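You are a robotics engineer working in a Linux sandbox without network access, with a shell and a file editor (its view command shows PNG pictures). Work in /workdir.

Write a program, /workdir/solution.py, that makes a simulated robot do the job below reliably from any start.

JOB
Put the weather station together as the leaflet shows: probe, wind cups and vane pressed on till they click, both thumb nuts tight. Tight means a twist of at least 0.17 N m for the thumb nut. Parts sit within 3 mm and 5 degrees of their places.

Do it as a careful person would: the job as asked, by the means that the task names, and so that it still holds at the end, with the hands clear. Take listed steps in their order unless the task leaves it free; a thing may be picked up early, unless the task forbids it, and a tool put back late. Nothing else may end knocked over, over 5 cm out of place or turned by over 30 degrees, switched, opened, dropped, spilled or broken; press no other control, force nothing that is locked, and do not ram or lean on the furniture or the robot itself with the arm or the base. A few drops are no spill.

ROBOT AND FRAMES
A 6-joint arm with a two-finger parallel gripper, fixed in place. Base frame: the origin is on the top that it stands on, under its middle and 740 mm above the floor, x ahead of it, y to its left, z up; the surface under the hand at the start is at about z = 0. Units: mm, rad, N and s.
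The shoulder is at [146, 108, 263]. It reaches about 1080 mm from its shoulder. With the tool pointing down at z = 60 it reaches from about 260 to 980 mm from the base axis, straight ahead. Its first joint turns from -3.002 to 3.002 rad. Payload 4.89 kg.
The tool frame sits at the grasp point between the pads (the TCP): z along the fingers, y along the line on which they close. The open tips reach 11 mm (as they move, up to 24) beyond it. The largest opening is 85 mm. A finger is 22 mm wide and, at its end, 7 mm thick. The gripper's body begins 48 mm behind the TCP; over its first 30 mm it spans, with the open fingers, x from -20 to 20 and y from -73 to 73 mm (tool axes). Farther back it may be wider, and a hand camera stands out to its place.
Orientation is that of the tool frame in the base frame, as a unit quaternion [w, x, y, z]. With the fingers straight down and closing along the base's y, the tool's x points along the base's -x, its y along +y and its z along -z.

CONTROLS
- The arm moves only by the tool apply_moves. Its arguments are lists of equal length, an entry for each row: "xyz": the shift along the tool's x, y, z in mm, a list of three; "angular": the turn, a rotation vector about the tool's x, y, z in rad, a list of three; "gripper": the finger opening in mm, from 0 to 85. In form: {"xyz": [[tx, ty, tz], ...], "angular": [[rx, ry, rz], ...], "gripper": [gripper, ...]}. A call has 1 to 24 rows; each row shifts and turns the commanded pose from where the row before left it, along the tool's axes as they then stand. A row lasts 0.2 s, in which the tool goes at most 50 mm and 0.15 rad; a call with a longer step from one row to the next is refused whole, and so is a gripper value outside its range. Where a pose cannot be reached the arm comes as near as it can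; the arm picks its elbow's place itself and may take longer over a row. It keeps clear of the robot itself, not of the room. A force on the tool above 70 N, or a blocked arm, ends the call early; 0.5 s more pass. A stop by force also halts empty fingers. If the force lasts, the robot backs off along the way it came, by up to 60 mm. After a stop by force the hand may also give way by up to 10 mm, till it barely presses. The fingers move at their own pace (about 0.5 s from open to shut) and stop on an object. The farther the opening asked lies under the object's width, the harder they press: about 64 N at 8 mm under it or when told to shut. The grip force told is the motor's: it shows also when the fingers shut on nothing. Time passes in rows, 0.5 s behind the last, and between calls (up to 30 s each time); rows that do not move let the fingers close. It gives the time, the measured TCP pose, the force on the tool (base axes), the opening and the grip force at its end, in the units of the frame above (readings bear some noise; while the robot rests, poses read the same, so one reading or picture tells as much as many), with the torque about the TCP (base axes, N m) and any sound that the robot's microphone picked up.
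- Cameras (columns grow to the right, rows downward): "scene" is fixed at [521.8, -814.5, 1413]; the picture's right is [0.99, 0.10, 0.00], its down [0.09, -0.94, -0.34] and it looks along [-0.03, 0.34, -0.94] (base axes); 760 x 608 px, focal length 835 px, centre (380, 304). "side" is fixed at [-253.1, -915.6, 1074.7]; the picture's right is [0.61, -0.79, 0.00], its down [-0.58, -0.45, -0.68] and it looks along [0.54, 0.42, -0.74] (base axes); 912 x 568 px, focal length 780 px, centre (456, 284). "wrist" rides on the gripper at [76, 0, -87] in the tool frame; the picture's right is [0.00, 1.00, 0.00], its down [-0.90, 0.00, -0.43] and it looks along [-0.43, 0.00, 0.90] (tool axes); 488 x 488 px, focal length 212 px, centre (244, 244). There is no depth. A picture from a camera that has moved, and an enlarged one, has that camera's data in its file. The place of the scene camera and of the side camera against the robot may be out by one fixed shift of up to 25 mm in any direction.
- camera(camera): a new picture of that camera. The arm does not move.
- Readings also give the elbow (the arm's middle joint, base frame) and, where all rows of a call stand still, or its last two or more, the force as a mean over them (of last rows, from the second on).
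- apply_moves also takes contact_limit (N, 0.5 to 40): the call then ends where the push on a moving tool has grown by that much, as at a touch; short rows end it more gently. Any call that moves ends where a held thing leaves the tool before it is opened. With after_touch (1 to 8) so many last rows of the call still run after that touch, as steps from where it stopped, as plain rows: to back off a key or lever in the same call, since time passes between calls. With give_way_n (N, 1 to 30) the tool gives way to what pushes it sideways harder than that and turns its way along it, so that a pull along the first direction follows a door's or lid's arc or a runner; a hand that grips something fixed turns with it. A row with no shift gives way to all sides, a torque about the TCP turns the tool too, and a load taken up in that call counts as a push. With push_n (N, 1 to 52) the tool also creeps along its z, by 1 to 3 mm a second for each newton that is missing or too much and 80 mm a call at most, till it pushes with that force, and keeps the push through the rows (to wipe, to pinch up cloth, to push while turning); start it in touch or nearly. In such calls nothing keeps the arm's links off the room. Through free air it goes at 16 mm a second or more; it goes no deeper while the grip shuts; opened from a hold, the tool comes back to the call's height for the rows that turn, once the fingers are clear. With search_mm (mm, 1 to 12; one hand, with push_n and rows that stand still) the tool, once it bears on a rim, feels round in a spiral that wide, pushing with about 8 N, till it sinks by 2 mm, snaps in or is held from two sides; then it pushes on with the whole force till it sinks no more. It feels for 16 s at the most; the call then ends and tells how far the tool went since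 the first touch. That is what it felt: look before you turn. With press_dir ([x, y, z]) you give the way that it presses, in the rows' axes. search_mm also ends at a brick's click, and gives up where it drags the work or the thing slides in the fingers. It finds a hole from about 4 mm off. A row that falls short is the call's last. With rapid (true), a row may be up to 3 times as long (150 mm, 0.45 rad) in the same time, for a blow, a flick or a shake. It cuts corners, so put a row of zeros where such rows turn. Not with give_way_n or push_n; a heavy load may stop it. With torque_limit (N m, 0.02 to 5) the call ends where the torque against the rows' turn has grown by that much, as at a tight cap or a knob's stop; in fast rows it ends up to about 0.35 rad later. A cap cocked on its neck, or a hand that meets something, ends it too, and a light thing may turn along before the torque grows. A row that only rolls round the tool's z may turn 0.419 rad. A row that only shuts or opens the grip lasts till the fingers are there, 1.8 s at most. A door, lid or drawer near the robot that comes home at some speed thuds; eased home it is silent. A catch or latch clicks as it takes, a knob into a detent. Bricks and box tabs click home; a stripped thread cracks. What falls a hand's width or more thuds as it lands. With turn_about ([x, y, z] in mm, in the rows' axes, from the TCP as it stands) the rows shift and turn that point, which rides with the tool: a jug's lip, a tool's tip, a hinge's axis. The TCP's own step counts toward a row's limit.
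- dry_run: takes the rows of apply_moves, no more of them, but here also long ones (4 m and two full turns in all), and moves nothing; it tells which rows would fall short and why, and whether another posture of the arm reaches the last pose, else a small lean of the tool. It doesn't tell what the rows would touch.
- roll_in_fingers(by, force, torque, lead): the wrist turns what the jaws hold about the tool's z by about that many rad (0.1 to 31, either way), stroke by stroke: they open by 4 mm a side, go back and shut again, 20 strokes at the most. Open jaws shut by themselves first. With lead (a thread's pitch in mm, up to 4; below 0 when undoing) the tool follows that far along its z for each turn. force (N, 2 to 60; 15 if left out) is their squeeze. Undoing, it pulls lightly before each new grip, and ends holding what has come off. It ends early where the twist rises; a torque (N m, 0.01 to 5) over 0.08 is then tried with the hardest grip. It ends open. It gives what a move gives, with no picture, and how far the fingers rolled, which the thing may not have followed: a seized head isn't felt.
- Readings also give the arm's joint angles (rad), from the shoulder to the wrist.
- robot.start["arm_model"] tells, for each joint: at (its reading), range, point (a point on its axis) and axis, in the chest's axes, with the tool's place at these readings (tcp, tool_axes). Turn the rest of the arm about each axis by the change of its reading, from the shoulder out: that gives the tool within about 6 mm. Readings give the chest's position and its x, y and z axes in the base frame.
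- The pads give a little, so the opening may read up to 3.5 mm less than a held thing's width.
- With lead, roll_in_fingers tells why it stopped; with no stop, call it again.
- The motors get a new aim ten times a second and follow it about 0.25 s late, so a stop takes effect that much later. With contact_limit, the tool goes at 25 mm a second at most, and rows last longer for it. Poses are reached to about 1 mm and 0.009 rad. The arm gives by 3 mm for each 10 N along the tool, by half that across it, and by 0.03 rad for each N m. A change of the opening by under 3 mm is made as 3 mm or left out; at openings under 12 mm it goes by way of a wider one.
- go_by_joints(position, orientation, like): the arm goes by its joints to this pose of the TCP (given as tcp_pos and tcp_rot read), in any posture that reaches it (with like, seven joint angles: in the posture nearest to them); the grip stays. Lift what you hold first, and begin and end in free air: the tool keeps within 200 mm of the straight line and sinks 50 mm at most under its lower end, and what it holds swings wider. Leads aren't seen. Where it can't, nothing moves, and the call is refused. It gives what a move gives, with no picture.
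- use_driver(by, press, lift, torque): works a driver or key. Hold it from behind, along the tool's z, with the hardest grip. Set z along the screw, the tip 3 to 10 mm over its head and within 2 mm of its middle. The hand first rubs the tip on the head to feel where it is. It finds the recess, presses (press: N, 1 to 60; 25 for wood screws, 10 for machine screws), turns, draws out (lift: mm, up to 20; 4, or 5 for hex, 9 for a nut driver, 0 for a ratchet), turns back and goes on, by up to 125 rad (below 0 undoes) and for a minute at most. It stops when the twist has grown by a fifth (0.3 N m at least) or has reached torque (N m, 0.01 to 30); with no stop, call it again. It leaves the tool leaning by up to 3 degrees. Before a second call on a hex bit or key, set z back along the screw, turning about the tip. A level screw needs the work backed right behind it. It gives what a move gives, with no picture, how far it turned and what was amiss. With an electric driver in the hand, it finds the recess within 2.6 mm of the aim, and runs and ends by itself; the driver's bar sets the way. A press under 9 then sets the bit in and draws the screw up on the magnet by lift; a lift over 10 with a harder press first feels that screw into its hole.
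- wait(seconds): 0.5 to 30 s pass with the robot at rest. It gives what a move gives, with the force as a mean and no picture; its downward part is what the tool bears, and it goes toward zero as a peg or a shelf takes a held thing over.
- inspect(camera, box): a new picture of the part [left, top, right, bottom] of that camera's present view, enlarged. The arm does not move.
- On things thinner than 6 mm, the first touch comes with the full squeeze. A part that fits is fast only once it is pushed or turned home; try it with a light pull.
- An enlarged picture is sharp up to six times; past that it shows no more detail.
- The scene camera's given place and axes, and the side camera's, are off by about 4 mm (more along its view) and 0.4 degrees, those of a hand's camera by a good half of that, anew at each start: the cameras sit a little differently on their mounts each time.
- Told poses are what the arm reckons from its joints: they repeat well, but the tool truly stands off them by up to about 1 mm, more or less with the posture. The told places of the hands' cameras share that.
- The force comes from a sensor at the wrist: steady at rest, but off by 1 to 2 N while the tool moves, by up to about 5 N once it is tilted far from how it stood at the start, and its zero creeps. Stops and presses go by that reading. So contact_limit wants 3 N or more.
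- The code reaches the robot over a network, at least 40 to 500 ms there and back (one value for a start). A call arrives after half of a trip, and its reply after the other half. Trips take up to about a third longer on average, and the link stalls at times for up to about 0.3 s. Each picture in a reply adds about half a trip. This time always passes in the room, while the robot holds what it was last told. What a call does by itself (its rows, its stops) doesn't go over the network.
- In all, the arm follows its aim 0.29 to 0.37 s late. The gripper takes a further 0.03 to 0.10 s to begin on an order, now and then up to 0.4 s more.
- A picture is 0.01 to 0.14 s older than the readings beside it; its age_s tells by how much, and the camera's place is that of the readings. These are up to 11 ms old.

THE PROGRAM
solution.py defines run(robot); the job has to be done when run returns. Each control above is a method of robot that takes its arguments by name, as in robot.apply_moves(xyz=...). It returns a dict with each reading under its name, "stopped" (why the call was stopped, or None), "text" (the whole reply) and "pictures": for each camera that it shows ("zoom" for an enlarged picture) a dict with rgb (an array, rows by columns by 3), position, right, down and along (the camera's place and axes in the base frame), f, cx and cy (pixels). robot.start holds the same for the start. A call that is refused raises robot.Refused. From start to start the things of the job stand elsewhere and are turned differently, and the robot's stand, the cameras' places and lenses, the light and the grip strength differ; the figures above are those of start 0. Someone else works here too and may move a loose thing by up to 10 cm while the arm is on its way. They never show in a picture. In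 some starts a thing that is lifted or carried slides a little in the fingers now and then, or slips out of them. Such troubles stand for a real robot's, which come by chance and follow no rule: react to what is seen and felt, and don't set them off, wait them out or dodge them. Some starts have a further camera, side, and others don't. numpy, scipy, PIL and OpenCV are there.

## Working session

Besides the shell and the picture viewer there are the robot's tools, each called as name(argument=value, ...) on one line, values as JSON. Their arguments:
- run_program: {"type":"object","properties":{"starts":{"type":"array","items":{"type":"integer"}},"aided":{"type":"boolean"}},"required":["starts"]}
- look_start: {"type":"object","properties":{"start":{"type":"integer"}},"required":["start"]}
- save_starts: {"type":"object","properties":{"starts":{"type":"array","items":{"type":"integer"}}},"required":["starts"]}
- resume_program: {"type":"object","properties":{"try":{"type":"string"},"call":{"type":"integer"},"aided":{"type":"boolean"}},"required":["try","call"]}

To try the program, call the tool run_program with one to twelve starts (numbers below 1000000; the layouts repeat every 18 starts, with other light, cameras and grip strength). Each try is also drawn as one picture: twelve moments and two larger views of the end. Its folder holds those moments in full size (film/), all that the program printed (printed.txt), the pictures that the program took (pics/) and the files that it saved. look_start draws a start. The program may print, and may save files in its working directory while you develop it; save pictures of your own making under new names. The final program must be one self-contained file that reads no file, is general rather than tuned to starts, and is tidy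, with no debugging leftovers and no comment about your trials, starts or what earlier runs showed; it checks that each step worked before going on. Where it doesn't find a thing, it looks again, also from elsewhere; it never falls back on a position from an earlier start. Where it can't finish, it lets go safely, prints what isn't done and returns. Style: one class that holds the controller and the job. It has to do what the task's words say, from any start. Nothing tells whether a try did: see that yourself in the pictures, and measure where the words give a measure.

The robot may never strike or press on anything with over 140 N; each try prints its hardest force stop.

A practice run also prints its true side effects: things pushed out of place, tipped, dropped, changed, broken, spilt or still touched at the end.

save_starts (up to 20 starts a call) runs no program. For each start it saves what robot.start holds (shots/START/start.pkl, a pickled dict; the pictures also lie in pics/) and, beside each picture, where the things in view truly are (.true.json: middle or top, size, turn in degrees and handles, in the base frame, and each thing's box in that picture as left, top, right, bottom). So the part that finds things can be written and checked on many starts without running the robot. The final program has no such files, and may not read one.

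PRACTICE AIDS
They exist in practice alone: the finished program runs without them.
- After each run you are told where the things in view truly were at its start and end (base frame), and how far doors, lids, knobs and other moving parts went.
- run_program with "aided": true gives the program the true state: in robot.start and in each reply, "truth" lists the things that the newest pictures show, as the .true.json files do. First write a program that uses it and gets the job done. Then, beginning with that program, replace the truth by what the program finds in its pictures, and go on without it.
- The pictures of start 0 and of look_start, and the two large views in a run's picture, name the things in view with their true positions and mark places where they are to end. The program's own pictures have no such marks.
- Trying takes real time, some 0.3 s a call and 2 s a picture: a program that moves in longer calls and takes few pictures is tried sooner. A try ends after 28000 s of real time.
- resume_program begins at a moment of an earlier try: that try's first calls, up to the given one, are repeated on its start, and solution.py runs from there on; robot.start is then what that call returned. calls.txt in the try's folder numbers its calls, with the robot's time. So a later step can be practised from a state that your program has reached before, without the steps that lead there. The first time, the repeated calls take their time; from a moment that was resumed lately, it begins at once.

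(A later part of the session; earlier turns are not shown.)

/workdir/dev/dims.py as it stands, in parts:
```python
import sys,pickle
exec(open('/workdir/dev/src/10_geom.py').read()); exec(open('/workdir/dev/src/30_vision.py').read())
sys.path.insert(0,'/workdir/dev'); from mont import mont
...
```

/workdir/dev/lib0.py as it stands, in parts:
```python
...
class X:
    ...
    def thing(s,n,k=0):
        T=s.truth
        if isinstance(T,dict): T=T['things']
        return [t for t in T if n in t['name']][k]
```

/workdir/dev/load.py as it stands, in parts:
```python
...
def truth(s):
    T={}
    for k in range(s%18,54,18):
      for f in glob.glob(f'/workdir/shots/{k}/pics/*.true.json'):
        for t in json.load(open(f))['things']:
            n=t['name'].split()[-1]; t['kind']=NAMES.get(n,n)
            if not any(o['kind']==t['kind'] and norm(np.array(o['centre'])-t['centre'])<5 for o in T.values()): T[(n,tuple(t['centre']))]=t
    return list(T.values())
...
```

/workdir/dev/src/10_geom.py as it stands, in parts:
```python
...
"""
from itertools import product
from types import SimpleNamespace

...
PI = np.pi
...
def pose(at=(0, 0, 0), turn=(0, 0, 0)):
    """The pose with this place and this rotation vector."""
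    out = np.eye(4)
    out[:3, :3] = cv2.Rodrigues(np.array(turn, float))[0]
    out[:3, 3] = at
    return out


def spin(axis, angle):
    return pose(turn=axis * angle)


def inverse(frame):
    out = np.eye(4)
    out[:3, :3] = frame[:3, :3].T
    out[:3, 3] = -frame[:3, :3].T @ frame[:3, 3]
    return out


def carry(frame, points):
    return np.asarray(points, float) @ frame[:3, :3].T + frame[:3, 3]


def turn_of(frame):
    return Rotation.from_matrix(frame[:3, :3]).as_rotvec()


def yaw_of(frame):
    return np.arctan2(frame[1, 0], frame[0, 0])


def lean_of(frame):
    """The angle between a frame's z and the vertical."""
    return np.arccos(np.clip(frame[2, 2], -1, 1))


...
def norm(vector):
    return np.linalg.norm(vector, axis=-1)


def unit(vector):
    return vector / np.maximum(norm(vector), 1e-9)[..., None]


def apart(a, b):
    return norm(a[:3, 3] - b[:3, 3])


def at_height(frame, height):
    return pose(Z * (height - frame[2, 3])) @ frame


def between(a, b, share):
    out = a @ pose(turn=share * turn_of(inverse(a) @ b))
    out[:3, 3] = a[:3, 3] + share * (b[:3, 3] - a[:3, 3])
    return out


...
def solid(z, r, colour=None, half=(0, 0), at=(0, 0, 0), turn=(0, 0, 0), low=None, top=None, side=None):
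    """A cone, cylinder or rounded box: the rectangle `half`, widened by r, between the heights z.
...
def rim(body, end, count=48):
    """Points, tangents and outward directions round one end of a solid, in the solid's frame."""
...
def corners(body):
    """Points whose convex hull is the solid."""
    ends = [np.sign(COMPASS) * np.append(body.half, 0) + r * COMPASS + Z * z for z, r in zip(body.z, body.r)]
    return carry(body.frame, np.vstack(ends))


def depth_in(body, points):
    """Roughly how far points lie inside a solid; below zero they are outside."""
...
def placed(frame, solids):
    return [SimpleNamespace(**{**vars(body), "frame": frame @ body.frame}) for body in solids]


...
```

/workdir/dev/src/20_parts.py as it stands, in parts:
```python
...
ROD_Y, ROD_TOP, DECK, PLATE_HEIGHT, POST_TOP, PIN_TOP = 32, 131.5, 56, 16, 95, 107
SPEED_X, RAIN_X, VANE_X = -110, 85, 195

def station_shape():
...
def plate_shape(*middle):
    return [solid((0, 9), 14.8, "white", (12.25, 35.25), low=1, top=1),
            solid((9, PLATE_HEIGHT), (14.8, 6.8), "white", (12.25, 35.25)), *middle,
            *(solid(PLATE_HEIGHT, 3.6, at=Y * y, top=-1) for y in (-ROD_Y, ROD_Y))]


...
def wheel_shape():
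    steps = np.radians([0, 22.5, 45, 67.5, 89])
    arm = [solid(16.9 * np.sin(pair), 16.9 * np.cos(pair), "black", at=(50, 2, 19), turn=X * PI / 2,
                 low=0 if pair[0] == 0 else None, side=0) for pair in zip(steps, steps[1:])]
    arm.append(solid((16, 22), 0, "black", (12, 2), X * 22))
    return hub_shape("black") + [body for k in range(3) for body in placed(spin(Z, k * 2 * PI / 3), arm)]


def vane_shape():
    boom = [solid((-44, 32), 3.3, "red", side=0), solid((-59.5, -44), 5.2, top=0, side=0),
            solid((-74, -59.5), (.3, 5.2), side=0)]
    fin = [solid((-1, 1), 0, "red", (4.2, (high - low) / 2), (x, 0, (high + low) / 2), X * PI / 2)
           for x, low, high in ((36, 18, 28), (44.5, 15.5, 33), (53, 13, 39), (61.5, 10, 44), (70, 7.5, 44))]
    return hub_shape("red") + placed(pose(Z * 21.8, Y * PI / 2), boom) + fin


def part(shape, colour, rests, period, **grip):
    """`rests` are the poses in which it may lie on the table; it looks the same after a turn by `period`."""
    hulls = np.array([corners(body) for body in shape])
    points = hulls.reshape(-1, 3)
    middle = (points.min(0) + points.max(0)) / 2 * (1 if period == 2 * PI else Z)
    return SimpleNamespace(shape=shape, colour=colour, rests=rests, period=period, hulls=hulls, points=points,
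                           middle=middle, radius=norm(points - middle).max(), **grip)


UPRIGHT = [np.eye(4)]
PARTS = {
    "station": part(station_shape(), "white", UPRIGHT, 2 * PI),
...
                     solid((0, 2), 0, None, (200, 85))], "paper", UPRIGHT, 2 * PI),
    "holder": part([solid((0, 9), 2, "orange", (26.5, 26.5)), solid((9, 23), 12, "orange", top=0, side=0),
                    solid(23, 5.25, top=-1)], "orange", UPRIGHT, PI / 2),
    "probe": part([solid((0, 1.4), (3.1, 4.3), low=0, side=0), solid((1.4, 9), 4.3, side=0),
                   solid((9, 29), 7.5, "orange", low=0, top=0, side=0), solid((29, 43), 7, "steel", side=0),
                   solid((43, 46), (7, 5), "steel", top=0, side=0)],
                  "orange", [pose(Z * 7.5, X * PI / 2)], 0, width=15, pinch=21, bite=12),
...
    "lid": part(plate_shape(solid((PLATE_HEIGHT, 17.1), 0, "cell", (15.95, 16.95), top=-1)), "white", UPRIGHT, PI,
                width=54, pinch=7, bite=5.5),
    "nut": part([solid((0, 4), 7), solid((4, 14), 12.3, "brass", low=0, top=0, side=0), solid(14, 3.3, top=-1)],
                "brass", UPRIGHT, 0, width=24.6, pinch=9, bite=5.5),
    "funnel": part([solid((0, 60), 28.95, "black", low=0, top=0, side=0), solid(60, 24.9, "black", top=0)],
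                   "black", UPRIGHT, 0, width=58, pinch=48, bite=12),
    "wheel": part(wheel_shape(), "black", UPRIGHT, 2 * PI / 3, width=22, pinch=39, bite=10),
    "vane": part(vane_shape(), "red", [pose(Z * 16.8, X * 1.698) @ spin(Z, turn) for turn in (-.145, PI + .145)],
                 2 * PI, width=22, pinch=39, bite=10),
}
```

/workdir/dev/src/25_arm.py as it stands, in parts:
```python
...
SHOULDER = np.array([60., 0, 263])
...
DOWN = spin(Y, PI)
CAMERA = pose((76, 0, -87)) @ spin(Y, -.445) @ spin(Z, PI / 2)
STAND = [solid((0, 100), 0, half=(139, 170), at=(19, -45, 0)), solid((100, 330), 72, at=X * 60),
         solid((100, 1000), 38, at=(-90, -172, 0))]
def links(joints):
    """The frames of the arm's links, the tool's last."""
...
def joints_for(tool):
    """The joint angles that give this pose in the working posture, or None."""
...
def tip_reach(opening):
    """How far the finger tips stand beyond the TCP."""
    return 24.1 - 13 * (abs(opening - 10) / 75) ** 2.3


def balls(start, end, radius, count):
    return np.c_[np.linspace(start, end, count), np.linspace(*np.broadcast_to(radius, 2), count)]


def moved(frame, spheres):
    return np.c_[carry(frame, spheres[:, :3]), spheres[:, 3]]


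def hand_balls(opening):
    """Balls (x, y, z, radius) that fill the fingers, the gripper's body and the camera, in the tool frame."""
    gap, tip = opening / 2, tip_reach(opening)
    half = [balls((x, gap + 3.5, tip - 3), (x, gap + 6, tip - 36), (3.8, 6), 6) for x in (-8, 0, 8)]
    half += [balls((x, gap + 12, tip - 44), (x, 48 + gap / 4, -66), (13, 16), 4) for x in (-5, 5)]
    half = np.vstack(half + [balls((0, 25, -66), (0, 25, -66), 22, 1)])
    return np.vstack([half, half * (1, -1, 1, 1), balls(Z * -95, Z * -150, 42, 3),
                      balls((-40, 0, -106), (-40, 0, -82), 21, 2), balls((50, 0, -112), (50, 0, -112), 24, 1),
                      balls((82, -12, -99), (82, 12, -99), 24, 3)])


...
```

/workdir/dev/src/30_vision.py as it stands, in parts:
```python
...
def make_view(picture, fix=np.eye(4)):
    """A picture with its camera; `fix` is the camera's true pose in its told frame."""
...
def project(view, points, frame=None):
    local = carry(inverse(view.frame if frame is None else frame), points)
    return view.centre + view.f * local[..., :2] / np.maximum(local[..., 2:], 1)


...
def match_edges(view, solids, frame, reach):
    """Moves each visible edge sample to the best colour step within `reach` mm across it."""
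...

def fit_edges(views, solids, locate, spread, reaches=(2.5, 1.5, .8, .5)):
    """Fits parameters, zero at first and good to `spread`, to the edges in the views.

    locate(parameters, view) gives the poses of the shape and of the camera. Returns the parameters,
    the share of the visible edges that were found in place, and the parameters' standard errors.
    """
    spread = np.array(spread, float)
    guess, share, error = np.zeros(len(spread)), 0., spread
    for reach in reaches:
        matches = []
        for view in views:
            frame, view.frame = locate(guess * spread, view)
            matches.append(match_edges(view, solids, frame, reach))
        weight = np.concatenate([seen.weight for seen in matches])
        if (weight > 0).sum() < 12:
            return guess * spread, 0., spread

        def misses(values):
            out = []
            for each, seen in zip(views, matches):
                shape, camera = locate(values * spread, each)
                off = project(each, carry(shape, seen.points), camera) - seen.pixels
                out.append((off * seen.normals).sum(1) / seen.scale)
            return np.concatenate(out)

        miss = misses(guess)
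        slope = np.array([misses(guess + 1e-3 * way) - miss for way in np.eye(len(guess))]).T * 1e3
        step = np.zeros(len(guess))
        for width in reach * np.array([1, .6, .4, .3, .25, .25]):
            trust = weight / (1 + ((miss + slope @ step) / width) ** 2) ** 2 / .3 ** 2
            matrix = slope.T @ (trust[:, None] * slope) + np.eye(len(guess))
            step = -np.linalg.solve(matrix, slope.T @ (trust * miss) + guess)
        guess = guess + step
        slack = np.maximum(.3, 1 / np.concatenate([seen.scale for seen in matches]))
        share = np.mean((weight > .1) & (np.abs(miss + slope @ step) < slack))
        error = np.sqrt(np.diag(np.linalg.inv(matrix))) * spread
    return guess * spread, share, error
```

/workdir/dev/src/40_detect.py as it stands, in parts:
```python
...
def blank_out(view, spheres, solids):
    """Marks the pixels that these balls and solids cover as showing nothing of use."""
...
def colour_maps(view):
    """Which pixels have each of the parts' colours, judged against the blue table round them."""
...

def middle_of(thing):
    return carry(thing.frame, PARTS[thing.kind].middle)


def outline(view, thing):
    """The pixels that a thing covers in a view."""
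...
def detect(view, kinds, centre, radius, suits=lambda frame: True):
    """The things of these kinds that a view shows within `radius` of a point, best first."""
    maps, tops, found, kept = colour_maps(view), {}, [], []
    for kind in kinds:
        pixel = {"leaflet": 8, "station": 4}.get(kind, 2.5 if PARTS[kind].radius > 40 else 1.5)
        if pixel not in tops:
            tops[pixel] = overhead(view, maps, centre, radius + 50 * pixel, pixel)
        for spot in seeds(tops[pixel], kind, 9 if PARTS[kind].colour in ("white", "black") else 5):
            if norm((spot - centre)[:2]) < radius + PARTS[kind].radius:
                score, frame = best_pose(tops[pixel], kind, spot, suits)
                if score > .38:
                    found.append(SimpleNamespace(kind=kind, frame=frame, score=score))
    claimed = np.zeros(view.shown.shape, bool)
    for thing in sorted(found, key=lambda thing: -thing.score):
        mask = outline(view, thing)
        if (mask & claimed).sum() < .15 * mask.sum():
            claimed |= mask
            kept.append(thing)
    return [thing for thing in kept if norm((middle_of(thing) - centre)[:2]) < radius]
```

```bash
cd /workdir
python3 - <<'E'
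p='/workdir/dev/src/25_arm.py'; s=open(p).read()
a=s.index('def hand_balls')
s=s[:a]+'''def hand_shape(opening):
    """The fingers and the palm as solids in the tool frame: what hides things from the hand camera."""
    gap, tip = opening / 2, tip_reach(opening)
    shape = [solid((-70, -46), 0, half=(22, 45))]
    for side in (Y, -Y):
        shape += [solid((tip - 38, tip), 0, half=(11, 4.5), at=side * (gap + 4.5)),
                  solid((tip - 58, tip - 34), 0, half=(17, 13), at=side * (gap + 13)),
                  solid((-70, tip - 50), 0, half=(20, 25), at=side * (25 + gap / 2))]
    return shape


@lru_cache
def hand_balls(opening):
    """Balls (x, y, z, radius) that fill the fingers, the gripper's body and the camera, in the tool frame."""
    gap, tip = opening / 2, tip_reach(opening)
    half = [balls((x, gap + 3.5, tip - 3), (x, gap + 6, tip - 36), (3.6, 6), 7) for x in (-8, 0, 8)]
    half += [balls((x, gap + 13, tip - 46), (x, 46 + gap / 4, -66), (13, 17), 4) for x in (-5, 5)]
    half = np.vstack(half + [balls((0, 12, -68), (0, 30, -68), 23, 2)])
    return np.vstack([half, half * (1, -1, 1, 1), balls(Z * -105, Z * -150, 45, 3),
                      balls((-40, 0, -104), (-40, 0, -84), 23, 2), balls((50, 0, -112), (50, 0, -112), 26, 1),
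                      balls((82, -12, -99), (82, 12, -99), 27, 3)])


def arm_balls(joints):
    """Balls that fill the arm's links beyond the shoulder, with room to spare, in the base frame."""
    upper, fore, wrist, hand, _ = links(joints)
    return np.vstack([moved(upper, UPPER_ARM), moved(fore, FOREARM), moved(wrist, WRIST), moved(hand, FLANGE)])


UPPER_ARM = balls((0, 138, 40), (0, 138, 425), (55, 62), 12)
FOREARM = balls(Y * 7, (0, 7, 392), (58, 48), 9)
WRIST = np.vstack([balls(Y * -147, Y * -7, 50, 5), balls(X * -10, X * 110, 50, 4)])
FLANGE = balls(Z * 20, Z * -70, 48, 3)


def clearance(spheres, solids):
    """The narrowest gap between these balls and these solids, up to 40 mm."""
    least = 40.
    for body in solids:
        size = np.hypot(norm(body.half) + body.r.max(), np.ptp(body.z) / 2)
        middle = body.frame[:3, 3] + body.frame[:3, 2] * body.z.mean()
        near = spheres[norm(spheres[:, :3] - middle) - spheres[:, 3] < size + least]
        if len(near):
            least = min(least, (-depth_in(body, near[:, :3]) - near[:, 3]).min())
    return least
'''
open(p,'w').write(s)
p='/workdir/dev/src/10_geom.py'; s=open(p).read()
s=s.replace("from itertools import product\n","from functools import lru_cache\nfrom itertools import product\n")
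s=s.replace('''def between(''','''def raised(frame, height):
    return pose(Z * height) @ frame


def backed(tool, distance):
    return tool @ pose(Z * -distance)


def nudged(frame, pivot, values):
    """The frame shifted by values[:3] and turned by values[3:], along and about the axes of `pivot`."""
    return pivot @ pose(values[:3], values[3:6]) @ inverse(pivot) @ frame


def between(''').replace('''def at_height(frame, height):
    return pose(Z * (height - frame[2, 3])) @ frame


''','')
open(p,'w').write(s)
p='/workdir/dev/src/20_parts.py'; s=open(p).read()
a=s.index('def part(')
s=s[:a]+'''def part(shape, colour, rests, period, **grip):
    """`rests` are the poses in which it may lie on the table; it looks the same after a turn by `period`.

    The fingers take it where it is `width` thick, at the height `pinch`, with their tips `bite` beyond.
    """
    hulls = np.array([corners(body) for body in shape])
    points = hulls.reshape(-1, 3)
    middle = (points.min(0) + points.max(0)) / 2 * (1 if period == 2 * PI else Z)
    return SimpleNamespace(shape=shape, colour=colour, rests=rests, period=period, hulls=hulls, points=points,
                           middle=middle, radius=norm(points - middle).max(), **grip)


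UPRIGHT = [np.eye(4)]
PARTS = {
    "station": part(station_shape(), "white", UPRIGHT, 2 * PI),
    "leaflet": part([solid((-3, 0), 0, "paper", (210, 148), (0, -29, 132.5), X * 1.103, top=0),
                     solid((0, 2), 0, None, (208, 92))], "paper", UPRIGHT, 2 * PI),
    "holder": part([solid((0, 9), 2, "orange", (26.5, 26.5)), solid((9, 23), 12, "orange", top=0, side=0),
                    solid(23, 5.25, top=-1)], "orange", UPRIGHT, PI / 2),
    "probe": part([solid((0, 1.4), (3.1, 4.3), low=0, side=0), solid((1.4, 9), 4.3, side=0),
                   solid((9, 29), 7.5, "orange", low=0, top=0, side=0), solid((29, 43), 7, "steel", side=0),
                   solid((43, 46), (7, 5), "steel", top=0, side=0)],
                  "orange", [pose(Z * 7.5, X * PI / 2)], 0, width=15, pinch=23, bite=11),
    "plate": part(plate_shape(solid(PLATE_HEIGHT, 0, "collar", (16, 17)), solid(PLATE_HEIGHT, 12.1, "bore", top=-1)),
                  "white", UPRIGHT, PI, width=54, pinch=7, bite=5.5),
    "lid": part(plate_shape(solid((PLATE_HEIGHT, 17.1), 0, "cell", (15.95, 16.95), top=-1)), "white", UPRIGHT, PI,
                width=54, pinch=7, bite=5.5),
    "nut": part([solid((0, 4), 7), solid((4, 14), 12.3, "brass", low=0, top=0, side=0), solid(14, 3.3, top=-1)],
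                "brass", UPRIGHT, 0, width=24.6, pinch=9, bite=5.5),
    "funnel": part([solid((0, 60), 28.95, "black", low=0, top=0, side=0), solid(60, 24.9, "black", top=0)],
                   "black", UPRIGHT, 0, width=58, pinch=46, bite=14),
    "wheel": part(wheel_shape(), "black", UPRIGHT, 2 * PI / 3, width=22, pinch=40, bite=11),
    "vane": part(vane_shape(), "red", [pose(Z * 16.8, X * 1.698) @ spin(Z, turn) for turn in (-.145, PI + .145)],
                 2 * PI, width=22, pinch=43, bite=10),
}
LOOSE = [kind for kind in PARTS if kind not in ("station", "leaflet")]


def step(kind, x, y, z, entry):
    """A part's place on the station, and the height of its underside at which it first meets it."""
    return SimpleNamespace(kind=kind, seat=pose((x, y, z)), entry=entry)


STEPS = [step("probe", 0, 0, 57, 66),
         *(step("plate", 0, 0, DECK + k * PLATE_HEIGHT, ROD_TOP) for k in range(3)),
         step("lid", 0, 0, DECK + 3 * PLATE_HEIGHT, ROD_TOP),
         *(step("nut", 0, y, DECK + 4 * PLATE_HEIGHT, ROD_TOP) for y in (-ROD_Y, ROD_Y)),
         step("funnel", RAIN_X, 0, 64, 76),
         step("wheel", SPEED_X, 0, POST_TOP, PIN_TOP), step("vane", VANE_X, 0, POST_TOP, PIN_TOP)]


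def thing_at(kind, frame, score=1.):
    return SimpleNamespace(kind=kind, frame=frame, score=score)


def middle_of(thing):
    return carry(thing.frame, PARTS[thing.kind].middle)


def shape_of(*things):
    return [body for thing in things for body in placed(thing.frame, PARTS[thing.kind].shape)]
'''
open(p,'w').write(s)
p='/workdir/dev/src/40_detect.py'; s=open(p).read()
s=s.replace('''def middle_of(thing):
    return carry(thing.frame, PARTS[thing.kind].middle)


''','').replace("found.append(SimpleNamespace(kind=kind, frame=frame, score=score))","found.append(thing_at(kind, frame, score))")
open(p,'w').write(s)
E
cat > dev/src/50_plan.py <<'E'


# ---------------------------------------------------------------- ways of taking and viewing things

def grasps(thing):
    """The tool poses from which the fingers can take a thing where it lies, with a cost for each."""
    model = PARTS[thing.kind]
    sides = (PI / 2, -PI / 2) if model.period == PI else np.arange(24) * PI / 12
    lying = lean_of(thing.frame) > 1
    leans = np.radians([30, 37, 44, 51, 58, 75, 90, 105, 120, 135] if lying else [6, 12, 18, 25, 32])
    for side, lean in product(sides, [0, *leans, *-leans]):
        tool = thing.frame @ pose(Z * model.pinch, Z * side) @ spin(Y, lean) @ DOWN
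        tool = backed(tool, tip_reach(model.width) - model.bite)
        slant, roll = PI - lean_of(tool), abs(tool[2, 1])
        if slant > 1 or roll > .52:
            continue
        tips = [(x, y * (model.width / 2 + 7), tip_reach(model.width)) for x in (-11, 11) for y in (-1, 1)]
        up = unit(Z - tool[2, 1] * tool[:3, 1])
        tool = pose(up * max(0, TABLE + 1.2 - carry(tool, tips)[:, 2].min()) / up[2]) @ tool
        if carry(inverse(thing.frame) @ tool, tips)[:, 2].min() < model.pinch + 5 or lying:
            yield tool, 2 * roll + slant ** 2 * (1 if lying else 6)


def viewpoints(target, distance):
    """Tool poses from which the hand camera looks down at a point, with a cost for each."""
    across = np.cross(unit((target - SHOULDER) * (1, 1, 0)), Z)
    for lean, yaw in product((0, .25, -.25, .5, -.5, .75), np.arange(12) * PI / 6):
        tool = spin(across, lean) @ spin(Z, yaw) @ DOWN
        yield pose(target - carry(tool @ CAMERA, unit(np.array([0, -.3, 1])) * distance)) @ tool, 4 * abs(lean)


def lifted(tool, height):
    """The joints for this pose raised to a height, and drawn in or pushed out as far as that takes."""
    outward = unit((tool[:3, 3] - SHOULDER) * (1, 1, 0))
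    for shift in (0, -40, 40, -80, 80, -130, 130, -200, -280):
        joints = joints_for(pose(outward * shift + Z * max(0, height - tool[2, 3])) @ tool)
        if joints is not None:
            return joints
    return None


def sweep(corners_of_path):
    """Joint angles in small steps along straight lines in joint space."""
    path = [corners_of_path[0]]
    for start, end in zip(corners_of_path, corners_of_path[1:]):
        count = max(np.abs(end - start).max() / .09, apart(links(start)[-1], links(end)[-1]) / 28, 1)
        path += list(np.linspace(start, end, int(count) + 2)[1:])
    return path
E
sed -i 's/^SPEED_X, RAIN_X, VANE_X = -110, 85, 195/SPEED_X, RAIN_X, VANE_X = -110, 85, 195\nTABLE = 0/' dev/src/20_parts.py
python3 - <<'E'
exec(open('/workdir/dev/load.py').read())
L=pickle.load(open('/workdir/runs/005_start0/log.pkl','rb')); print([(l['name'],l['cam'],l['w'],l['rgb'].shape) for l in L])
import re
print(open('/workdir/runs/005_start0/printed.txt').read()[:2500])
E
```

```text
[('fing85', 'wrist', 85.1, (488, 488, 3)), ('fing70', 'wrist', 69.9, (488, 488, 3)), ('fing54', 'wrist', 54.0, (488, 488, 3)), ('fing40', 'wrist', 40.0, (488, 488, 3)), ('fing25', 'wrist', 25.2, (488, 488, 3)), ('fing15', 'wrist', 15.2, (488, 488, 3)), ('fing0', 'wrist', 0.0, (488, 488, 3)), ('hand', 'side', 84.7, (568, 912, 3)), ('hand', 'scene', 84.7, (608, 760, 3)), ('hand', 'scene', 84.7, (608, 760, 3)), ('hand', 'scene', 25.5, (608, 760, 3)), ('stand', 'scene', 25.5, (608, 760, 3)), ('stand', 'side', 25.5, (568, 912, 3))]
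[0 0 0] [0 0 0] moved [ 0.  -0.2  0. ] err [ 0.  -0.2  0. ] [0 0 0] [-0.1, -0.1, 0.0] 85.1 1.0 None
[220   0   0] [0 0 0] moved [ 2.2e+02  3.0e-01 -1.0e-01] err [ 0.   0.1 -0.1] [0 4 0] [0.0, 0.0, -0.1] 85.1 3.0 None
[   0    0 -200] [0 0 0] moved [ 2.000e-01 -9.000e-01 -2.002e+02] err [ 0.2 -0.8 -0.3] [0 0 0] [-0.1, -0.2, 0.4] 85.1 5.0 None
[0 0 0] [0 0 0] moved [-0.2  0.1  0.2] err [ 0.  -0.7 -0.1] [0 0 0] [-0.1, 0.1, 0.4] 85.1 6.2 None
[ 0.  -0.7 -0.1]
[0.3 0.  0. ] [0 0 0] moved [0. 0. 0.] err [-0.3 -0.7 -0.1] [0 0 0] [0.0, -0.1, 0.5] 85.1 10.3 None
[0.3 0.  0. ] [0 0 0] moved [0. 0. 0.] err [-0.6 -0.7 -0.1] [0 0 0] [-0.2, 0.1, 0.5] 85.1 11.6 None
[0.3 0.  0. ] [0 0 0] moved [ 0.8  0.3 -0.2] err [-0.1 -0.4 -0.3] [0 0 0] [-0.3, 0.1, 0.3] 85.1 12.8 None
[0.3 0.  0. ] [0 0 0] moved [ 0.1 -0.1  0.1] err [-0.3 -0.5 -0.2] [0 0 0] [-0.1, -0.1, 0.3] 85.1 14.0 None
[0.3 0.  0. ] [0 0 0] moved [0. 0. 0.] err [-0.6 -0.5 -0.2] [0 0 0] [-0.3, 0.0, 0.2] 85.1 15.2 None
[-0.3  0.   0. ] [0 0 0] moved [0. 0. 0.] err [-0.3 -0.5 -0.2] [0 0 0] [-0.1, 0.1, 0.4] 85.1 16.5 None
[-0.3  0.   0. ] [0 0 0] moved [0. 0. 0.] err [ 0.  -0.5 -0.2] [0 0 0] [-0.1, 0.0, 0.3] 85.1 17.7 None
[-0.3  0.   0. ] [0 0 0] moved [0. 0. 0.] err [ 0.3 -0.5 -0.2] [0 0 0] [-0.1, 0.1, 0.3] 85.1 19.0 None
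[-0.3  0.   0. ] [0 0 0] moved [-1.  -0.2  0.1] err [-0.4 -0.7 -0.1] [0 0 0] [0.1, 0.0, 0.5] 85.1 20.1 None
[0.  0.5 0. ] [0 0 0] moved [0. 0. 0.] err [-0.4 -1.2 -0.1] [0 0 0] [0.2, 0.1, 0.3] 85.1 21.3 None
[0.  0.5 0. ] [0 0 0] moved [ 0.2  1.1 -0.1] err [-0.2 -0.6 -0.2] [0 0 0] [-0.1, -0.1, 0.1] 85.1 22.5 None
[0.  0.5 0. ] [0 0 0] moved [ 0.   0.  -0.1] err [-0.2 -1.1 -0.3] [0 0 0] [-0.1, -0.2, 0.2] 85.1 23.8 None
[ 0.  -0.5  0. ] [0 0 0] moved [0. 0. 0.] err [-0.2 -0.6 -0.3] [0 0 0] [0.0, -0.3, 0.3] 85.1 25.0 None
[ 0.  -0.5  0. ] [0 0 0] moved [0. 0. 0.] err [-0.2 -0.1 -0.3] [0 0 0] [0.1, -0.1, 0.2] 85.1 26.2 None
[ 0.  -0.5  0. ] [0 0 0] moved [ 0.  -1.3  0.1] err [-0.2 -0.9 -0.2] [0 0 0] [0.0, -0.1, 0.4] 85.1 27.6 None
[ 0  0 -5] [0 0 0] moved [ 0.1  0.2 -4.5] err [-0.1 -0.7  0.3] [0 0 0] [-0.1, 0.3, 0.5] 85.1 28.8 None
[ 0  0 -5] [0 0 0] moved [ 0.  -0.1 -5.6] err [-0.1 -0.8 -0.3] [0 0 0] [0.3, 0.3, 0.7] 85.1 30.0 None
[ 0  0 -5] [0 0 0] moved [ 0.5 -0.2 -4.9] err [ 0.4 -1.  -0.2] [0 0 0] [0.2, 0.3, 0.3] 85.1 31.2 None
[ 0  0 15] [0 0 0] moved [-0.4  0.  15. ] err [ 0.  -1.  -0.2] [0 0 0] [0.4, 0.1, -0.3] 85.1 32.4 None
[  0   0 -15] [0 0 0] moved [  0.    0.2 -14.9] err [ 0.  -0.8 -0.1] [0 
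```

```bash
cd /workdir && python3 - <<'E'
p='/workdir/dev/src/20_parts.py'; s=open(p).read()
s=s.replace('''    points = hulls.reshape(-1, 3)
    middle = (points.min(0) + points.max(0)) / 2 * (1 if period == 2 * PI else Z)
''','''    points = np.vstack([carry(body.frame, rim(body, end, 18)[0]) for body in shape for end in (0, 1)])
    points = points[np.unique((points / 5).round(), axis=0, return_index=True)[1]]
    middle = (hulls.min((0, 1)) + hulls.max((0, 1))) / 2 * (1 if period == 2 * PI else Z)
''').replace("radius=norm(points - middle).max()","radius=norm(hulls - middle).max()")
open(p,'w').write(s)
E
cat > dev/src/60_ctrl.py <<'E'


# ---------------------------------------------------------------- the controller

APPROACH, SAFE_HEIGHT, WIDE_OPEN = 45, 400, 85


class Assembler:
    """Drives the robot through the job. A step that goes wrong raises RuntimeError and is tried anew."""

    def __init__(self, robot):
        self.robot = robot
        self.note(robot.start)
        self.opening = WIDE_OPEN
        self.lenses = {name: make_view(robot.start["pictures"][name]) for name in ("wrist", "scene")}
        self.mount = inverse(self.tool) @ self.lenses["wrist"].told
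        self.fixes = {name: np.eye(4) for name in self.lenses}
        self.station = self.leaflet = self.held = self.overview = None
        self.things, self.fitted, self.bearings = [], [], []

    # ------------------------------------------------------------ moving

    def note(self, reply):
        self.tool = pose(reply["tcp_pos"], Rotation.from_quat(np.roll(reply["tcp_rot"], -1)).as_rotvec())
        self.joints = np.delete(reply["joint angles"], 2)
        self.width, self.force = reply["gripper_width"], np.array(reply["ft_force"])
        return reply

    def send(self, *poses, **options):
        """Moves the tool along straight lines through these poses; returns the last reply."""
        path = [self.tool]
        for goal in poses:
            start = path[-1]
            count = int(max(apart(start, goal) / 45, norm(turn_of(inverse(start) @ goal)) / .14)) + 1
            path += [between(start, goal, (k + 1) / count) for k in range(count)]
        rows = [inverse(a) @ b for a, b in zip(path, path[1:])]
        for first in range(0, len(rows), 24):
            batch = rows[first:first + 24]
            reply = self.note(self.robot.apply_moves(
                xyz=[row[:3, 3].round(3).tolist() for row in batch],
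                angular=[turn_of(row).round(5).tolist() for row in batch],
                gripper=[float(self.opening)] * len(batch), **options))
            if reply["stopped"]:
                break
        return reply

    def settle(self, goal, tolerance=.35):
        """Corrects the tool's pose until it reads as the goal."""
        for _ in range(5):
            miss = self.tool[:3, 3] - goal[:3, 3]
            if norm(miss * (1, 1, .4)) < tolerance and norm(turn_of(inverse(goal) @ self.tool)) < .008:
                return
            self.send(goal, goal)

    def set_fingers(self, opening):
        self.opening = min(WIDE_OPEN, opening)
        self.send(*[self.tool] * 4)

    def held_thing(self):
        return thing_at(self.held.kind, self.tool @ self.held.frame)

    def built(self):
        """The station with what is fitted to it."""
        if not self.station:
            return []
        return [self.station] + [thing_at(each.kind, self.station.frame @ each.frame) for each in self.fitted]

    def obstacles(self, without=None):
        solids = STAND + shape_of(*self.built(), *(thing for thing in self.things if thing is not without))
        return solids + (shape_of(self.leaflet) if self.leaflet else [])

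    def room(self, path, opening, solids, load=None, margins=None):
        """The narrowest gap that the hand, its load and the arm leave at these joint angles."""
        if any(joints is None for joints in path):
            return -99.
        hand = hand_balls(round(opening))
        if load:
            points = carry(load.frame, PARTS[load.kind].points)
            hand = np.vstack([hand, np.c_[points, np.ones(len(points))]])
        spheres = np.vstack([np.vstack([moved(links(joints)[-1], hand), arm_balls(joints)]) + (0, 0, 0, margin)
                             for joints, margin in zip(path, margins or [0] * len(path))])
        over_table = spheres[:, 2] - spheres[:, 3] - TABLE + np.where(spheres[:, 3] < 7, 8, 0)
        return min(clearance(spheres, solids), over_table.min())

    def route(self, goal, opening):
        """Joint angles along a free way to the goal, as low as may be, or None."""
        end, solids = joints_for(goal), self.obstacles()
        opening = max(opening, self.width)
        if self.room([end], opening, solids, self.held) < 1:
            return None
        least = min(1, self.room([self.joints], opening, solids, self.held) - 1)
        for height in (0, 130, 180, 230, 290, 350, 430):
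            stops = [self.joints, lifted(self.tool, height), lifted(goal, height), end]
            if any(joints is None for joints in stops):
                continue
            path = sweep(stops)
            tools = [links(joints)[-1] for joints in path]
            margins = [min(18, .2 * min(apart(tool, tools[0]), apart(tool, goal))) for tool in tools]
            if self.room(path, opening, solids, self.held, margins) > least:
                return path
        return None

    def travel(self, goal, opening=None):
        """Goes to the goal through free air; tells whether there was a way."""
        path = self.route(goal, opening or self.opening)
        if path is None:
            return False
        self.opening = opening or self.opening
        model_error = self.tool[:3, 3] - links(self.joints)[-1][:3, 3]
        tools = [pose(model_error * (1 - k / len(path))) @ links(joints)[-1] for k, joints in enumerate(path)]
        reply = self.send(*tools[1:], goal)
        if reply["stopped"] or apart(self.tool, goal) > 12:
            raise RuntimeError(f"the arm did not get where it was sent ({reply['stopped']})")
        return True

    def travel_to_any(self, choices, opening=None):
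        """Goes to the cheapest of these (pose, cost) choices that can be reached."""
        ranked = [(cost + np.abs(joints - self.joints)[[0, 3, 4, 5]].sum() / 3 + strain(joints), k, goal)
                  for k, (goal, cost) in enumerate(choices) if (joints := joints_for(goal)) is not None]
        return any(self.travel(goal, opening) for _, _, goal in sorted(ranked)[:30])

    # ------------------------------------------------------------ looking

    def look(self, camera="wrist", points=None):
        """A new picture, enlarged round these points if any are given, with the robot marked in it."""
        if points is None:
            picture = self.robot.camera(camera=camera)["pictures"][camera]
        else:
            lens = self.lenses[camera]
            pixels = project(lens, points, self.tool @ self.mount @ self.fixes[camera])
            limit = np.array(lens.rgb.shape[1::-1])
            size = int(np.clip(np.ptp(pixels, axis=0).max() + 14, limit.max() / 6 + 1, limit.min()))
            corner = np.clip((pixels.min(0) + pixels.max(0) - size) / 2, 0, limit - size).astype(int)
            picture = self.robot.inspect(camera=camera, box=np.r_[corner, corner + size].tolist())["pictures"]["zoom"]
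        view = make_view(picture, self.fixes[camera])
        view.hiders = placed(self.tool, hand_shape(self.width))
        if camera == "wrist":
            blank_out(view, np.zeros((0, 4)), view.hiders)
        else:
            body = np.vstack([arm_balls(self.joints), moved(self.tool, hand_balls(WIDE_OPEN))])
            blank_out(view, body + (0, 0, 0, 8 if self.station else 20), STAND)
        return view

    def measure(self, thing, view, slack, pivot=None):
        """Refines the pose of a thing on the table, known to `slack` mm; returns the share of edges found."""
        others = [each for each in self.built() + self.things if each is not thing]
        view.hiders = view.hiders + shape_of(*others, *([self.held_thing()] if self.held else []))
        pivot, start = pose(middle_of(thing) if pivot is None else pivot), thing.frame
        tip = .04 if thing.kind == "vane" else .003
        values, share = fit_edges([view], PARTS[thing.kind].shape, lambda v, seen: (nudged(start, pivot, v), seen.frame),
                                  (slack, slack, .3, tip, tip, slack / PARTS[thing.kind].radius), slack)
        if share > .4:
            thing.frame = nudged(start, pivot, values)
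        return share

    def update_things(self, view, centre, radius):
        """Replaces what is known of the loose things round a point by what this view shows."""
        blank_out(view, np.zeros((0, 4)), shape_of(*self.built()) + (shape_of(self.leaflet)[:1] if self.leaflet else []))
        found = detect(view, LOOSE, centre, radius)
        bare = colour_maps(view)["table"] > 0

        def superseded(old):
            covered = outline(view, old)
            return (covered.any() and bare[covered].mean() > .6) or any(
                (covered & outline(view, new)).sum() > .25 * covered.sum() > 0 for new in found)

        self.things = [old for old in self.things if not superseded(old)] + found
        return found

    def survey(self):
        """Puts a scene picture together from two with the arm in different places."""
        if self.tool[2, 3] < 150:
            self.travel_to_any((raised(self.tool, height), -height / 100) for height in (100, 200))
        view = self.look("scene")
        if not self.bearings:
            sighted = detect(view, ["station", "plate", "vane", "funnel", "wheel"], SHOULDER * (1, 1, 0), 1050)
            self.bearings = [np.arctan2(*(middle_of(each) - SHOULDER)[1::-1]) for each in sighted if each.score > .55]
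            self.bearings = self.bearings or [self.joints[0] + .3]
        asides = []
        for bearing in np.linspace(min(self.bearings), max(self.bearings), 7):
            goal = spin(Z, bearing) @ pose((440, 0, SAFE_HEIGHT)) @ DOWN
            goal[:2, 3] += SHOULDER[:2]
            trial = SimpleNamespace(**{**vars(view), "shown": np.ones_like(view.shown)})
            blank_out(trial, arm_balls(joints_for(goal)) + (0, 0, 0, 25), [])
            asides.append((goal, 400 * np.mean((trial.shown + view.shown) == 0)))
        self.travel_to_any(asides)
        second = self.look("scene")
        view.rgb = np.where(second.shown[..., None] > 0, second.rgb, view.rgb)
        view.shown, view.hiders = np.maximum(view.shown, second.shown), []
        self.overview = view
        return view

    def find_station(self):
        """Finds the station in the scene camera, then measures it with the hand camera."""
        self.station = None
        for _ in range(3):
            view = self.survey()
            for rough in detect(view, ["station"], SHOULDER * (1, 1, 0), 1050)[:2]:
                self.leaflet = self.leaflet or self.find_leaflet(view, rough)
                if self.travel_to_any(viewpoints(middle_of(rough), 400)):
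                    close = self.look()
                    for station in detect(close, ["station"], middle_of(rough), 130)[:1]:
                        if self.measure(station, close, 5) > .4:
                            self.station = station
                            return rough
        raise RuntimeError("the station is not to be seen")

    @staticmethod
    def find_leaflet(view, station):
        view = SimpleNamespace(**{**vars(view), "shown": view.shown.copy()})
        blank_out(view, np.zeros((0, 4)), shape_of(station))

        def faces_station(frame):
            return (frame[:3, 3] - middle_of(station))[:2] @ frame[:2, 1] > 120

        for leaflet in detect(view, ["leaflet"], middle_of(station), 650, faces_station)[:1]:
            start = leaflet.frame
            values, share = fit_edges([view], PARTS["leaflet"].shape, lambda v, seen: (nudged(start, start, v), seen.frame),
                                      (15, 15, .1, 1e-4, 1e-4, .1), 16)
            return thing_at("leaflet", nudged(start, start, values) if share > .3 else start)
        return None

    def calibrate(self):
        """Finds the hand camera's true place on the gripper from views of the station from all sides."""
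        views, start = [], self.station.frame
        points = carry(start, list(product((-35, 115), (-45, 45), (50, ROD_TOP))))
        first = yaw_of(self.tool @ DOWN) - self.joints[5] * -1
        for turn, lean in ((2.4, 0), (1.6, .6), (.8, 0), (0, .6), (-.8, 0), (-1.6, .6), (-2.4, 0)):
            facing = spin(Z, first + turn) @ spin(Y, -lean) @ DOWN
            ray = carry(facing @ CAMERA, unit(np.array([0, -.35, 1])))
            if any(self.travel(pose(points.mean(0) - ray * distance - carry(facing, CAMERA[:3, 3])) @ facing)
                   for distance in (215, 260)):
                views.append(self.look("wrist", points))
        values, share = fit_edges(views, PARTS["station"].shape,
                                  lambda v, seen: (nudged(start, start, v), seen.told @ pose(v[6:9], v[9:])),
                                  (4, 4, 2, .002, .002, .02, 2.5, 2.5, 4, .005, .005, .005), 6)
        if len(views) < 3 or share < .45:
            raise RuntimeError("the views of the station do not agree")
        self.station.frame, self.fixes["wrist"] = nudged(start, start, values), pose(values[6:9], values[9:])

    def register_overview(self, rough):
        """Corrects the scene camera's place so that it shows the station where it truly is."""
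        view = self.overview
        start = pose((middle_of(self.station) - middle_of(rough)) * (1, 1, 0)) @ view.frame
        values, share = fit_edges([view], PARTS["station"].shape, lambda v, seen: (self.station.frame, pose(v) @ start),
                                  (4, 4, 12), 6)
        view.frame = pose(values) @ start if share > .3 else start
        self.fixes["scene"] = inverse(view.told) @ view.frame

    def prepare(self):
        self.send(raised(self.tool, max(0, SAFE_HEIGHT - self.tool[2, 3])))
        rough = self.find_station()
        self.calibrate()
        self.register_overview(rough)
        self.leaflet = self.find_leaflet(self.overview, self.station)
        self.update_things(self.overview, middle_of(self.station), 900)

    def sight(self, kind, point):
        """Looks round a point from above; returns the thing of this kind that lies nearest to it, if any."""
        if not self.travel_to_any(viewpoints(point * (1, 1, 0), 270), WIDE_OPEN):
            return None
        view = self.look()
        found = [thing for thing in self.update_things(view, point, 190) if thing.kind == kind]
        for thing in sorted(found, key=lambda thing: norm(middle_of(thing) - point)):
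            if self.measure(thing, self.look("wrist", carry(thing.frame, PARTS[kind].points)), 3) > .4:
                return thing
        return None

    def find(self, kind):
        """A loose thing of this kind, measured closely: looked for where it was seen, then everywhere."""
        for again in (False, True):
            if again:
                self.update_things(self.survey(), middle_of(self.station), 900)
            for guess in sorted((thing for thing in self.things if thing.kind == kind), key=lambda thing: -thing.score):
                thing = self.sight(kind, middle_of(guess))
                if thing:
                    return thing
        for x, y in product((40, -200, 280, -440, 520), (-130, 130)):
            thing = self.sight(kind, carry(self.station.frame, (x, y, 0)))
            if thing:
                return thing
        raise RuntimeError(f"no loose {kind} is to be seen")

    # ------------------------------------------------------------ taking things

    def plan(self, thing, targets, rise):
        """The best way to take a thing and bring it down, from `rise` above, to one of these (pose, cost) targets."""
        model, solids = PARTS[thing.kind], self.obstacles(without=thing)
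        picks = list(grasps(thing))
        options = sorted((pick_cost + cost + 3 * (PI - lean_of(target @ inverse(thing.frame) @ tool)) ** 2, k, n)
                         for k, (tool, pick_cost) in enumerate(picks) for n, (target, cost) in enumerate(targets))

        @lru_cache(None)
        def taking(k):
            path = [joints_for(backed(picks[k][0], distance)) for distance in (0, 15, 30, APPROACH)]
            ways = [(crowding(self.room(path, model.width + spare, solids + shape_of(thing))) + cost, model.width + spare)
                    for spare, cost in ((18, 0), (10, .3))]
            return min(ways)[0] + strain(path[0]) + strain(path[-1]), min(ways)[1]

        best, lowest = None, 50
        for cost, k, n in options:
            if cost > lowest:
                break
            if cost + taking(k)[0] > lowest:
                continue
            grasp, target = inverse(thing.frame) @ picks[k][0], targets[n][0]
            path = [joints_for(raised(target @ grasp, height)) for height in np.linspace(0, rise + 20, 4)]
            path += [joints_for(backed(target @ grasp, distance)) for distance in (20, APPROACH)]
            cost += taking(k)[0] + strain(path[0]) + strain(path[3])
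            if cost < lowest:
                cost += crowding(self.room(path, model.width + 10, solids + shape_of(thing_at(thing.kind, target))))
            if cost < lowest:
                best, lowest = SimpleNamespace(grasp=grasp, opening=taking(k)[1], target=target), cost
        return best

    def pick(self, thing, plan):
        """Takes the thing as planned, lifts it a little and measures how it sits in the fingers."""
        model = PARTS[thing.kind]
        if not self.travel(backed(thing.frame @ plan.grasp, APPROACH), plan.opening):
            raise RuntimeError(f"there is no free way to the {thing.kind}")
        if self.measure(thing, self.look("wrist", carry(thing.frame, model.points)), 1.5) < .4:
            raise RuntimeError(f"the {thing.kind} is no longer where it was")
        goal = thing.frame @ plan.grasp
        self.send(backed(goal, 22))
        self.send(backed(goal, 4), contact_limit=6)
        if apart(self.tool, goal) < 7:
            self.settle(backed(goal, 3), .5)
            self.send(goal, contact_limit=6)
        if apart(self.tool, goal) > 2.5:
            self.send(backed(goal, APPROACH))
            raise RuntimeError(f"the fingers met something on their way to the {thing.kind}")
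        self.set_fingers(model.width - 7)
        if not -4 < self.width - model.width < 2:
            self.set_fingers(plan.opening)
            self.send(backed(goal, APPROACH))
            raise RuntimeError(f"the fingers did not close on the {thing.kind}")
        self.things.remove(thing)
        self.held = thing_at(thing.kind, inverse(self.tool) @ thing.frame)
        self.held.frame[1, 3] -= carry(self.held.frame, Z * model.pinch)[1]
        self.send(backed(self.tool, APPROACH))

    def measure_held(self):
        """Measures how the held thing sits in the fingers."""
        model, start = PARTS[self.held.kind], self.held.frame
        if self.width < model.width - 4.5:
            raise RuntimeError(f"the {self.held.kind} has slipped out of the fingers")
        view = self.look("wrist", carry(self.tool @ start, model.points))
        pivot = pose(carry(start, Z * model.pinch))
        values, share = fit_edges([view], model.shape, lambda v, seen: (self.tool @ nudged(start, pivot, v), seen.frame),
                                  (1.5, .3, 1, .01, .04, .015), 2)
        if share < .4:
            raise RuntimeError(f"the {self.held.kind} does not sit in the fingers as it should")
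        self.held.frame = nudged(start, pivot, values)

    def holding_at(self, frame):
        """The tool pose that puts the held thing in this pose."""
        return frame @ inverse(self.held.frame)

    def let_go(self):
        """Opens the fingers and draws them back; returns the thing where it was left."""
        thing, self.held = self.held_thing(), None
        self.set_fingers(PARTS[thing.kind].width + 10)
        self.send(backed(self.tool, APPROACH))
        return thing

    # ------------------------------------------------------------ fitting things

    def seats(self, step):
        """The poses in which a part may sit at its place, with a cost for each."""
        period = PARTS[step.kind].period or PI / 6
        turns = np.arange(0, 2 * PI - .01, period)
        return [(self.station.frame @ step.seat @ spin(Z, turn), 0) for turn in turns]

    def check_station(self, step, seat):
        """Measures the station afresh round a place, with the held thing carried just beside it."""
        hover = self.holding_at(raised(self.station.frame @ seat, step.entry - seat[2, 3] + 25))
        away = (hover[:3, 3] - carry(hover, CAMERA[:3, 3])) * (1, 1, 0)
        if not any(self.travel(pose(away * share) @ hover) for share in (1, .5, 0)):
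            raise RuntimeError("there is no free way to the station")
        mark = step.seat[:3, 3] * (1, 1, 0) + Z * step.entry
        points = carry(self.station.frame, mark + np.array(list(product((-50, 50), (-45, 45), (-30, 0)))))
        if self.measure(self.station, self.look("wrist", points), 1, carry(self.station.frame, mark)) < .4:
            raise RuntimeError("the station is no longer where it was")

    def lower_onto(self, step, seat, push):
        """Lowers the held thing onto its place until it is stopped; returns how far above its seat it is."""
        frame, rise = self.station.frame @ seat, step.entry - seat[2, 3]
        self.send(self.holding_at(raised(frame, rise + 12)))
        self.measure_held()
        self.send(self.holding_at(raised(frame, rise + 3)))
        self.settle(self.holding_at(raised(frame, rise + 3)))
        self.send(raised(self.tool, -rise - 6), contact_limit=push)
        return (inverse(frame) @ self.held_thing().frame)[2, 3]
E
cat >> dev/src/50_plan.py <<'E'


def strain(joints):
    """A cost for postures near the ends of the arm's reach or of its joints' ranges."""
    if joints is None or abs(joints[4] - PI / 2) > 1.25:
        return 99
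    return 3 * max(0, .5 - joints[2]) + 3 * max(0, -.15 - joints[1]) + .04 * joints[5] ** 2 + 2 * max(0, abs(joints[5]) - 2.7)


def crowding(gap):
    """A cost for passing things closely."""
    return 99 if gap < 1 else .12 * max(0, 8 - gap) + .4 * max(0, 3 - gap)
E
python3 - <<'E'
p='/workdir/dev/src/30_vision.py'; s=open(p).read()
s=s.replace('def fit_edges(views, solids, locate, spread, reaches=(2.5, 1.5, .8, .5)):','def fit_edges(views, solids, locate, spread, slack):')
s=s.replace('''    locate(parameters, view) gives the poses of the shape and of the camera. Returns the parameters,
    the share of the visible edges that were found in place, and the parameters' standard errors.
''','''    locate(parameters, view) gives the poses of the shape and of the camera; at first the edges lie within
    `slack` mm of their places. Returns the parameters and the share of the edges that were found in place.
''')
s=s.replace('''    guess, share, error = np.zeros(len(spread)), 0., spread
    for reach in reaches:
''','''    guess, share = np.zeros(len(spread)), 0.
    for reach in np.geomspace(1.3 * slack, .5, 4 + int(np.log2(slack))):
''').replace("return guess * spread, 0., spread","return guess * spread, 0.").replace('''        error = np.sqrt(np.diag(np.linalg.inv(matrix))) * spread
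    return guess * spread, share, error''','''    return guess * spread, share''')
s=s.replace('''            frame, view.frame = locate(guess * spread, view)
            matches.append(match_edges(view, solids, frame, reach))
''','''            frame, camera = locate(guess * spread, view)
            matches.append(match_edges(SimpleNamespace(**{**vars(view), "frame": camera}), solids, frame, reach))
''')
s=s.replace('''            trust = weight / (1 + ((miss + slope @ step) / width) ** 2) ** 2 / .3 ** 2
''','''            trust = weight / (1 + ((miss + slope @ step) / np.maximum(width, grain / 2)) ** 2) ** 2 / .3 ** 2
''').replace('''        miss = misses(guess)
''','''        miss, grain = misses(guess), 1 / np.concatenate([seen.scale for seen in matches])
''').replace('''        slack = np.maximum(.3, 1 / np.concatenate([seen.scale for seen in matches]))
''','').replace("(np.abs(miss + slope @ step) < slack)","(np.abs(miss + slope @ step) < np.maximum(.3, grain))")
open(p,'w').write(s)
p='/workdir/dev/src/50_plan.py'; s=open(p).read()
a=s.index('def sweep'); b=s.index('def strain')
s=s[:a]+'''def sweep(stops):
    """Joint angles in small steps along straight lines in joint space, pausing at each stop."""
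    path = [stops[0]]
    for start, end in zip(stops, stops[1:]):
        if np.abs(end - start).max() > .008:
            count = max(np.abs(end - start).max() / .11, apart(links(start)[-1], links(end)[-1]) / 32)
            path += [*np.linspace(start, end, int(count) + 2)[1:], end]
    return path + [stops[-1]]


'''+s[b:]
open(p,'w').write(s)
E
cat > dev/mkscenes.py <<'E'
# builds dev/scenes.pkl: for each layout, the things (from detections and truth)
exec(open('/workdir/dev/load.py').read())
out={}
for L in eval(sys.argv[1]):
    T=truth(L); th=[]; dets=[]
    for t in T:
        k=t['kind']; F=pose((*t['centre'][:2],0),Z*np.radians(t['yaw']))
        if k=='station': F=F@pose(X*-42.5)
        if k in('vane','probe','wheel'):
            best=None
            for s in range(L,54,18):
              for cam in start(s)['pictures']:
                v=make_view(start(s)['pictures'][cam])
                for d in detect(v,[k],np.array([*t['centre'][:2],0]),60)[:1]:
                    if best is None or d.score>best.score: best=d
            if best is None: print('none',L,k); continue
            pts=PARTS[k].hulls.reshape(-1,3); c=carry(best.frame,(pts.min(0)+pts.max(0))/2)
            F=pose((np.array(t['centre'])-c)*(1,1,0))@best.frame
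        th.append(thing_at(k,F))
    if not any(t.kind=='leaflet' for t in th):
        st=[t for t in th if t.kind=='station'][0]
        for s in range(L,54,18):
            lf=Assembler.find_leaflet(make_view(start(s)['pictures']['scene']),st)
            if lf: th.append(lf); print('leaflet',L,lf.frame[:2,3],np.degrees(yaw_of(lf.frame))); break
    out[L]=th
pickle.dump(out,open(sys.argv[2],'wb'))
E
python3 dev/mkscenes.py "range(9)" /tmp/s1.pkl & python3 dev/mkscenes.py "range(9,18)" /tmp/s2.pkl; wait
python3 -c "
import pickle
a=pickle.load(open('/tmp/s1.pkl','rb')); a.update(pickle.load(open('/tmp/s2.pkl','rb'))); pickle.dump(a,open('/workdir/dev/scenes.pkl','wb')); print({k:len(v) for k,v in a.items()})"
cat > dev/t_plan.py <<'E'
exec(open('/workdir/dev/load.py').read())
SC=pickle.load(open('/workdir/dev/scenes.pkl','rb'))
def setup(L):
    A=Assembler(SimpleNamespace(start=start(L))); th=[thing_at(t.kind,t.frame.copy()) for t in SC[L]]
    A.station=[t for t in th if t.kind=='station'][0]; A.leaflet=([t for t in th if t.kind=='leaflet']+[None])[0]; A.things=[t for t in th if t.kind in LOOSE]
    if L==9: A.leaflet.frame=pose((337,330,0),Z*np.radians(58))
    if L==4: A.leaflet.frame=pose((20,20,0))@A.leaflet.frame
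    return A
if __name__=='__main__':
  for L in eval(sys.argv[1]):
    A=setup(L); out=[]; t0=time.time()
    for st in STEPS:
        c=[t for t in A.things if t.kind==st.kind]
        if not c: out.append(f'{st.kind}:absent'); continue
        t=min(c,key=lambda t:norm(middle_of(t)-middle_of(A.station)))
        p=A.plan(t,A.seats(st),st.entry-st.seat[2,3])
        if p is None:
            n=sum(A.room([joints_for(backed(g,d)) for d in (0,15,30,45)],PARTS[t.kind].width+10,A.obstacles())>1 for g,_ in grasps(t))
            out.append(f'{st.kind}:NONE({n})')
        else:
            a,b=np.degrees(PI-lean_of(t.frame@p.grasp)),np.degrees(PI-lean_of(p.target@p.grasp))
            if a>1 or b>1: out.append(f'{st.kind}:{a:.0f}/{b:.0f}'+('' if st.kind not in('probe','vane') else '^' if (p.target@p.grasp)[2,0]>0 else 'v'))
        A.things.remove(t); A.fitted.append(thing_at(st.kind,st.seat))
    print(L,f'{time.time()-t0:.0f}s',' '.join(out))
E
python3 dev/t_plan.py "range(9)" > /tmp/a.txt & python3 dev/t_plan.py "range(9,18)" > /tmp/b.txt; wait; cat /tmp/a.txt /tmp/b.txt
```

```text
leaflet 2 [354.54270249 432.78812261] 57.339282556691714
none 9 probe
leaflet 14 [ 322.05631793 1107.44915816] -46.718873385392484
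{0: 13, 1: 13, 2: 13, 3: 13, 4: 12, 5: 13, 6: 13, 7: 13, 8: 13, 9: 11, 10: 12, 11: 13, 12: 13, 13: 13, 14: 13, 15: 12, 16: 13, 17: 13}
0 14s probe:53/37v vane:50/51vTraceback (most recent call last):
  File "/workdir/dev/t_plan.py", line 23, in <module>
    A.things.remove(t); A.fitted.append(thing_at(st.kind,st.seat))
    ~~~~~~~~~~~~~~~^^^
ValueError: The truth value of an array with more than one element is ambiguous. Use a.any() or a.all()
Traceback (most recent call last):
  File "/workdir/dev/t_plan.py", line 23, in <module>
    A.things.remove(t); A.fitted.append(thing_at(st.kind,st.seat))
    ~~~~~~~~~~~~~~~^^^
ValueError: The truth value of an array with more than one element is ambiguous. Use a.any() or a.all()
```

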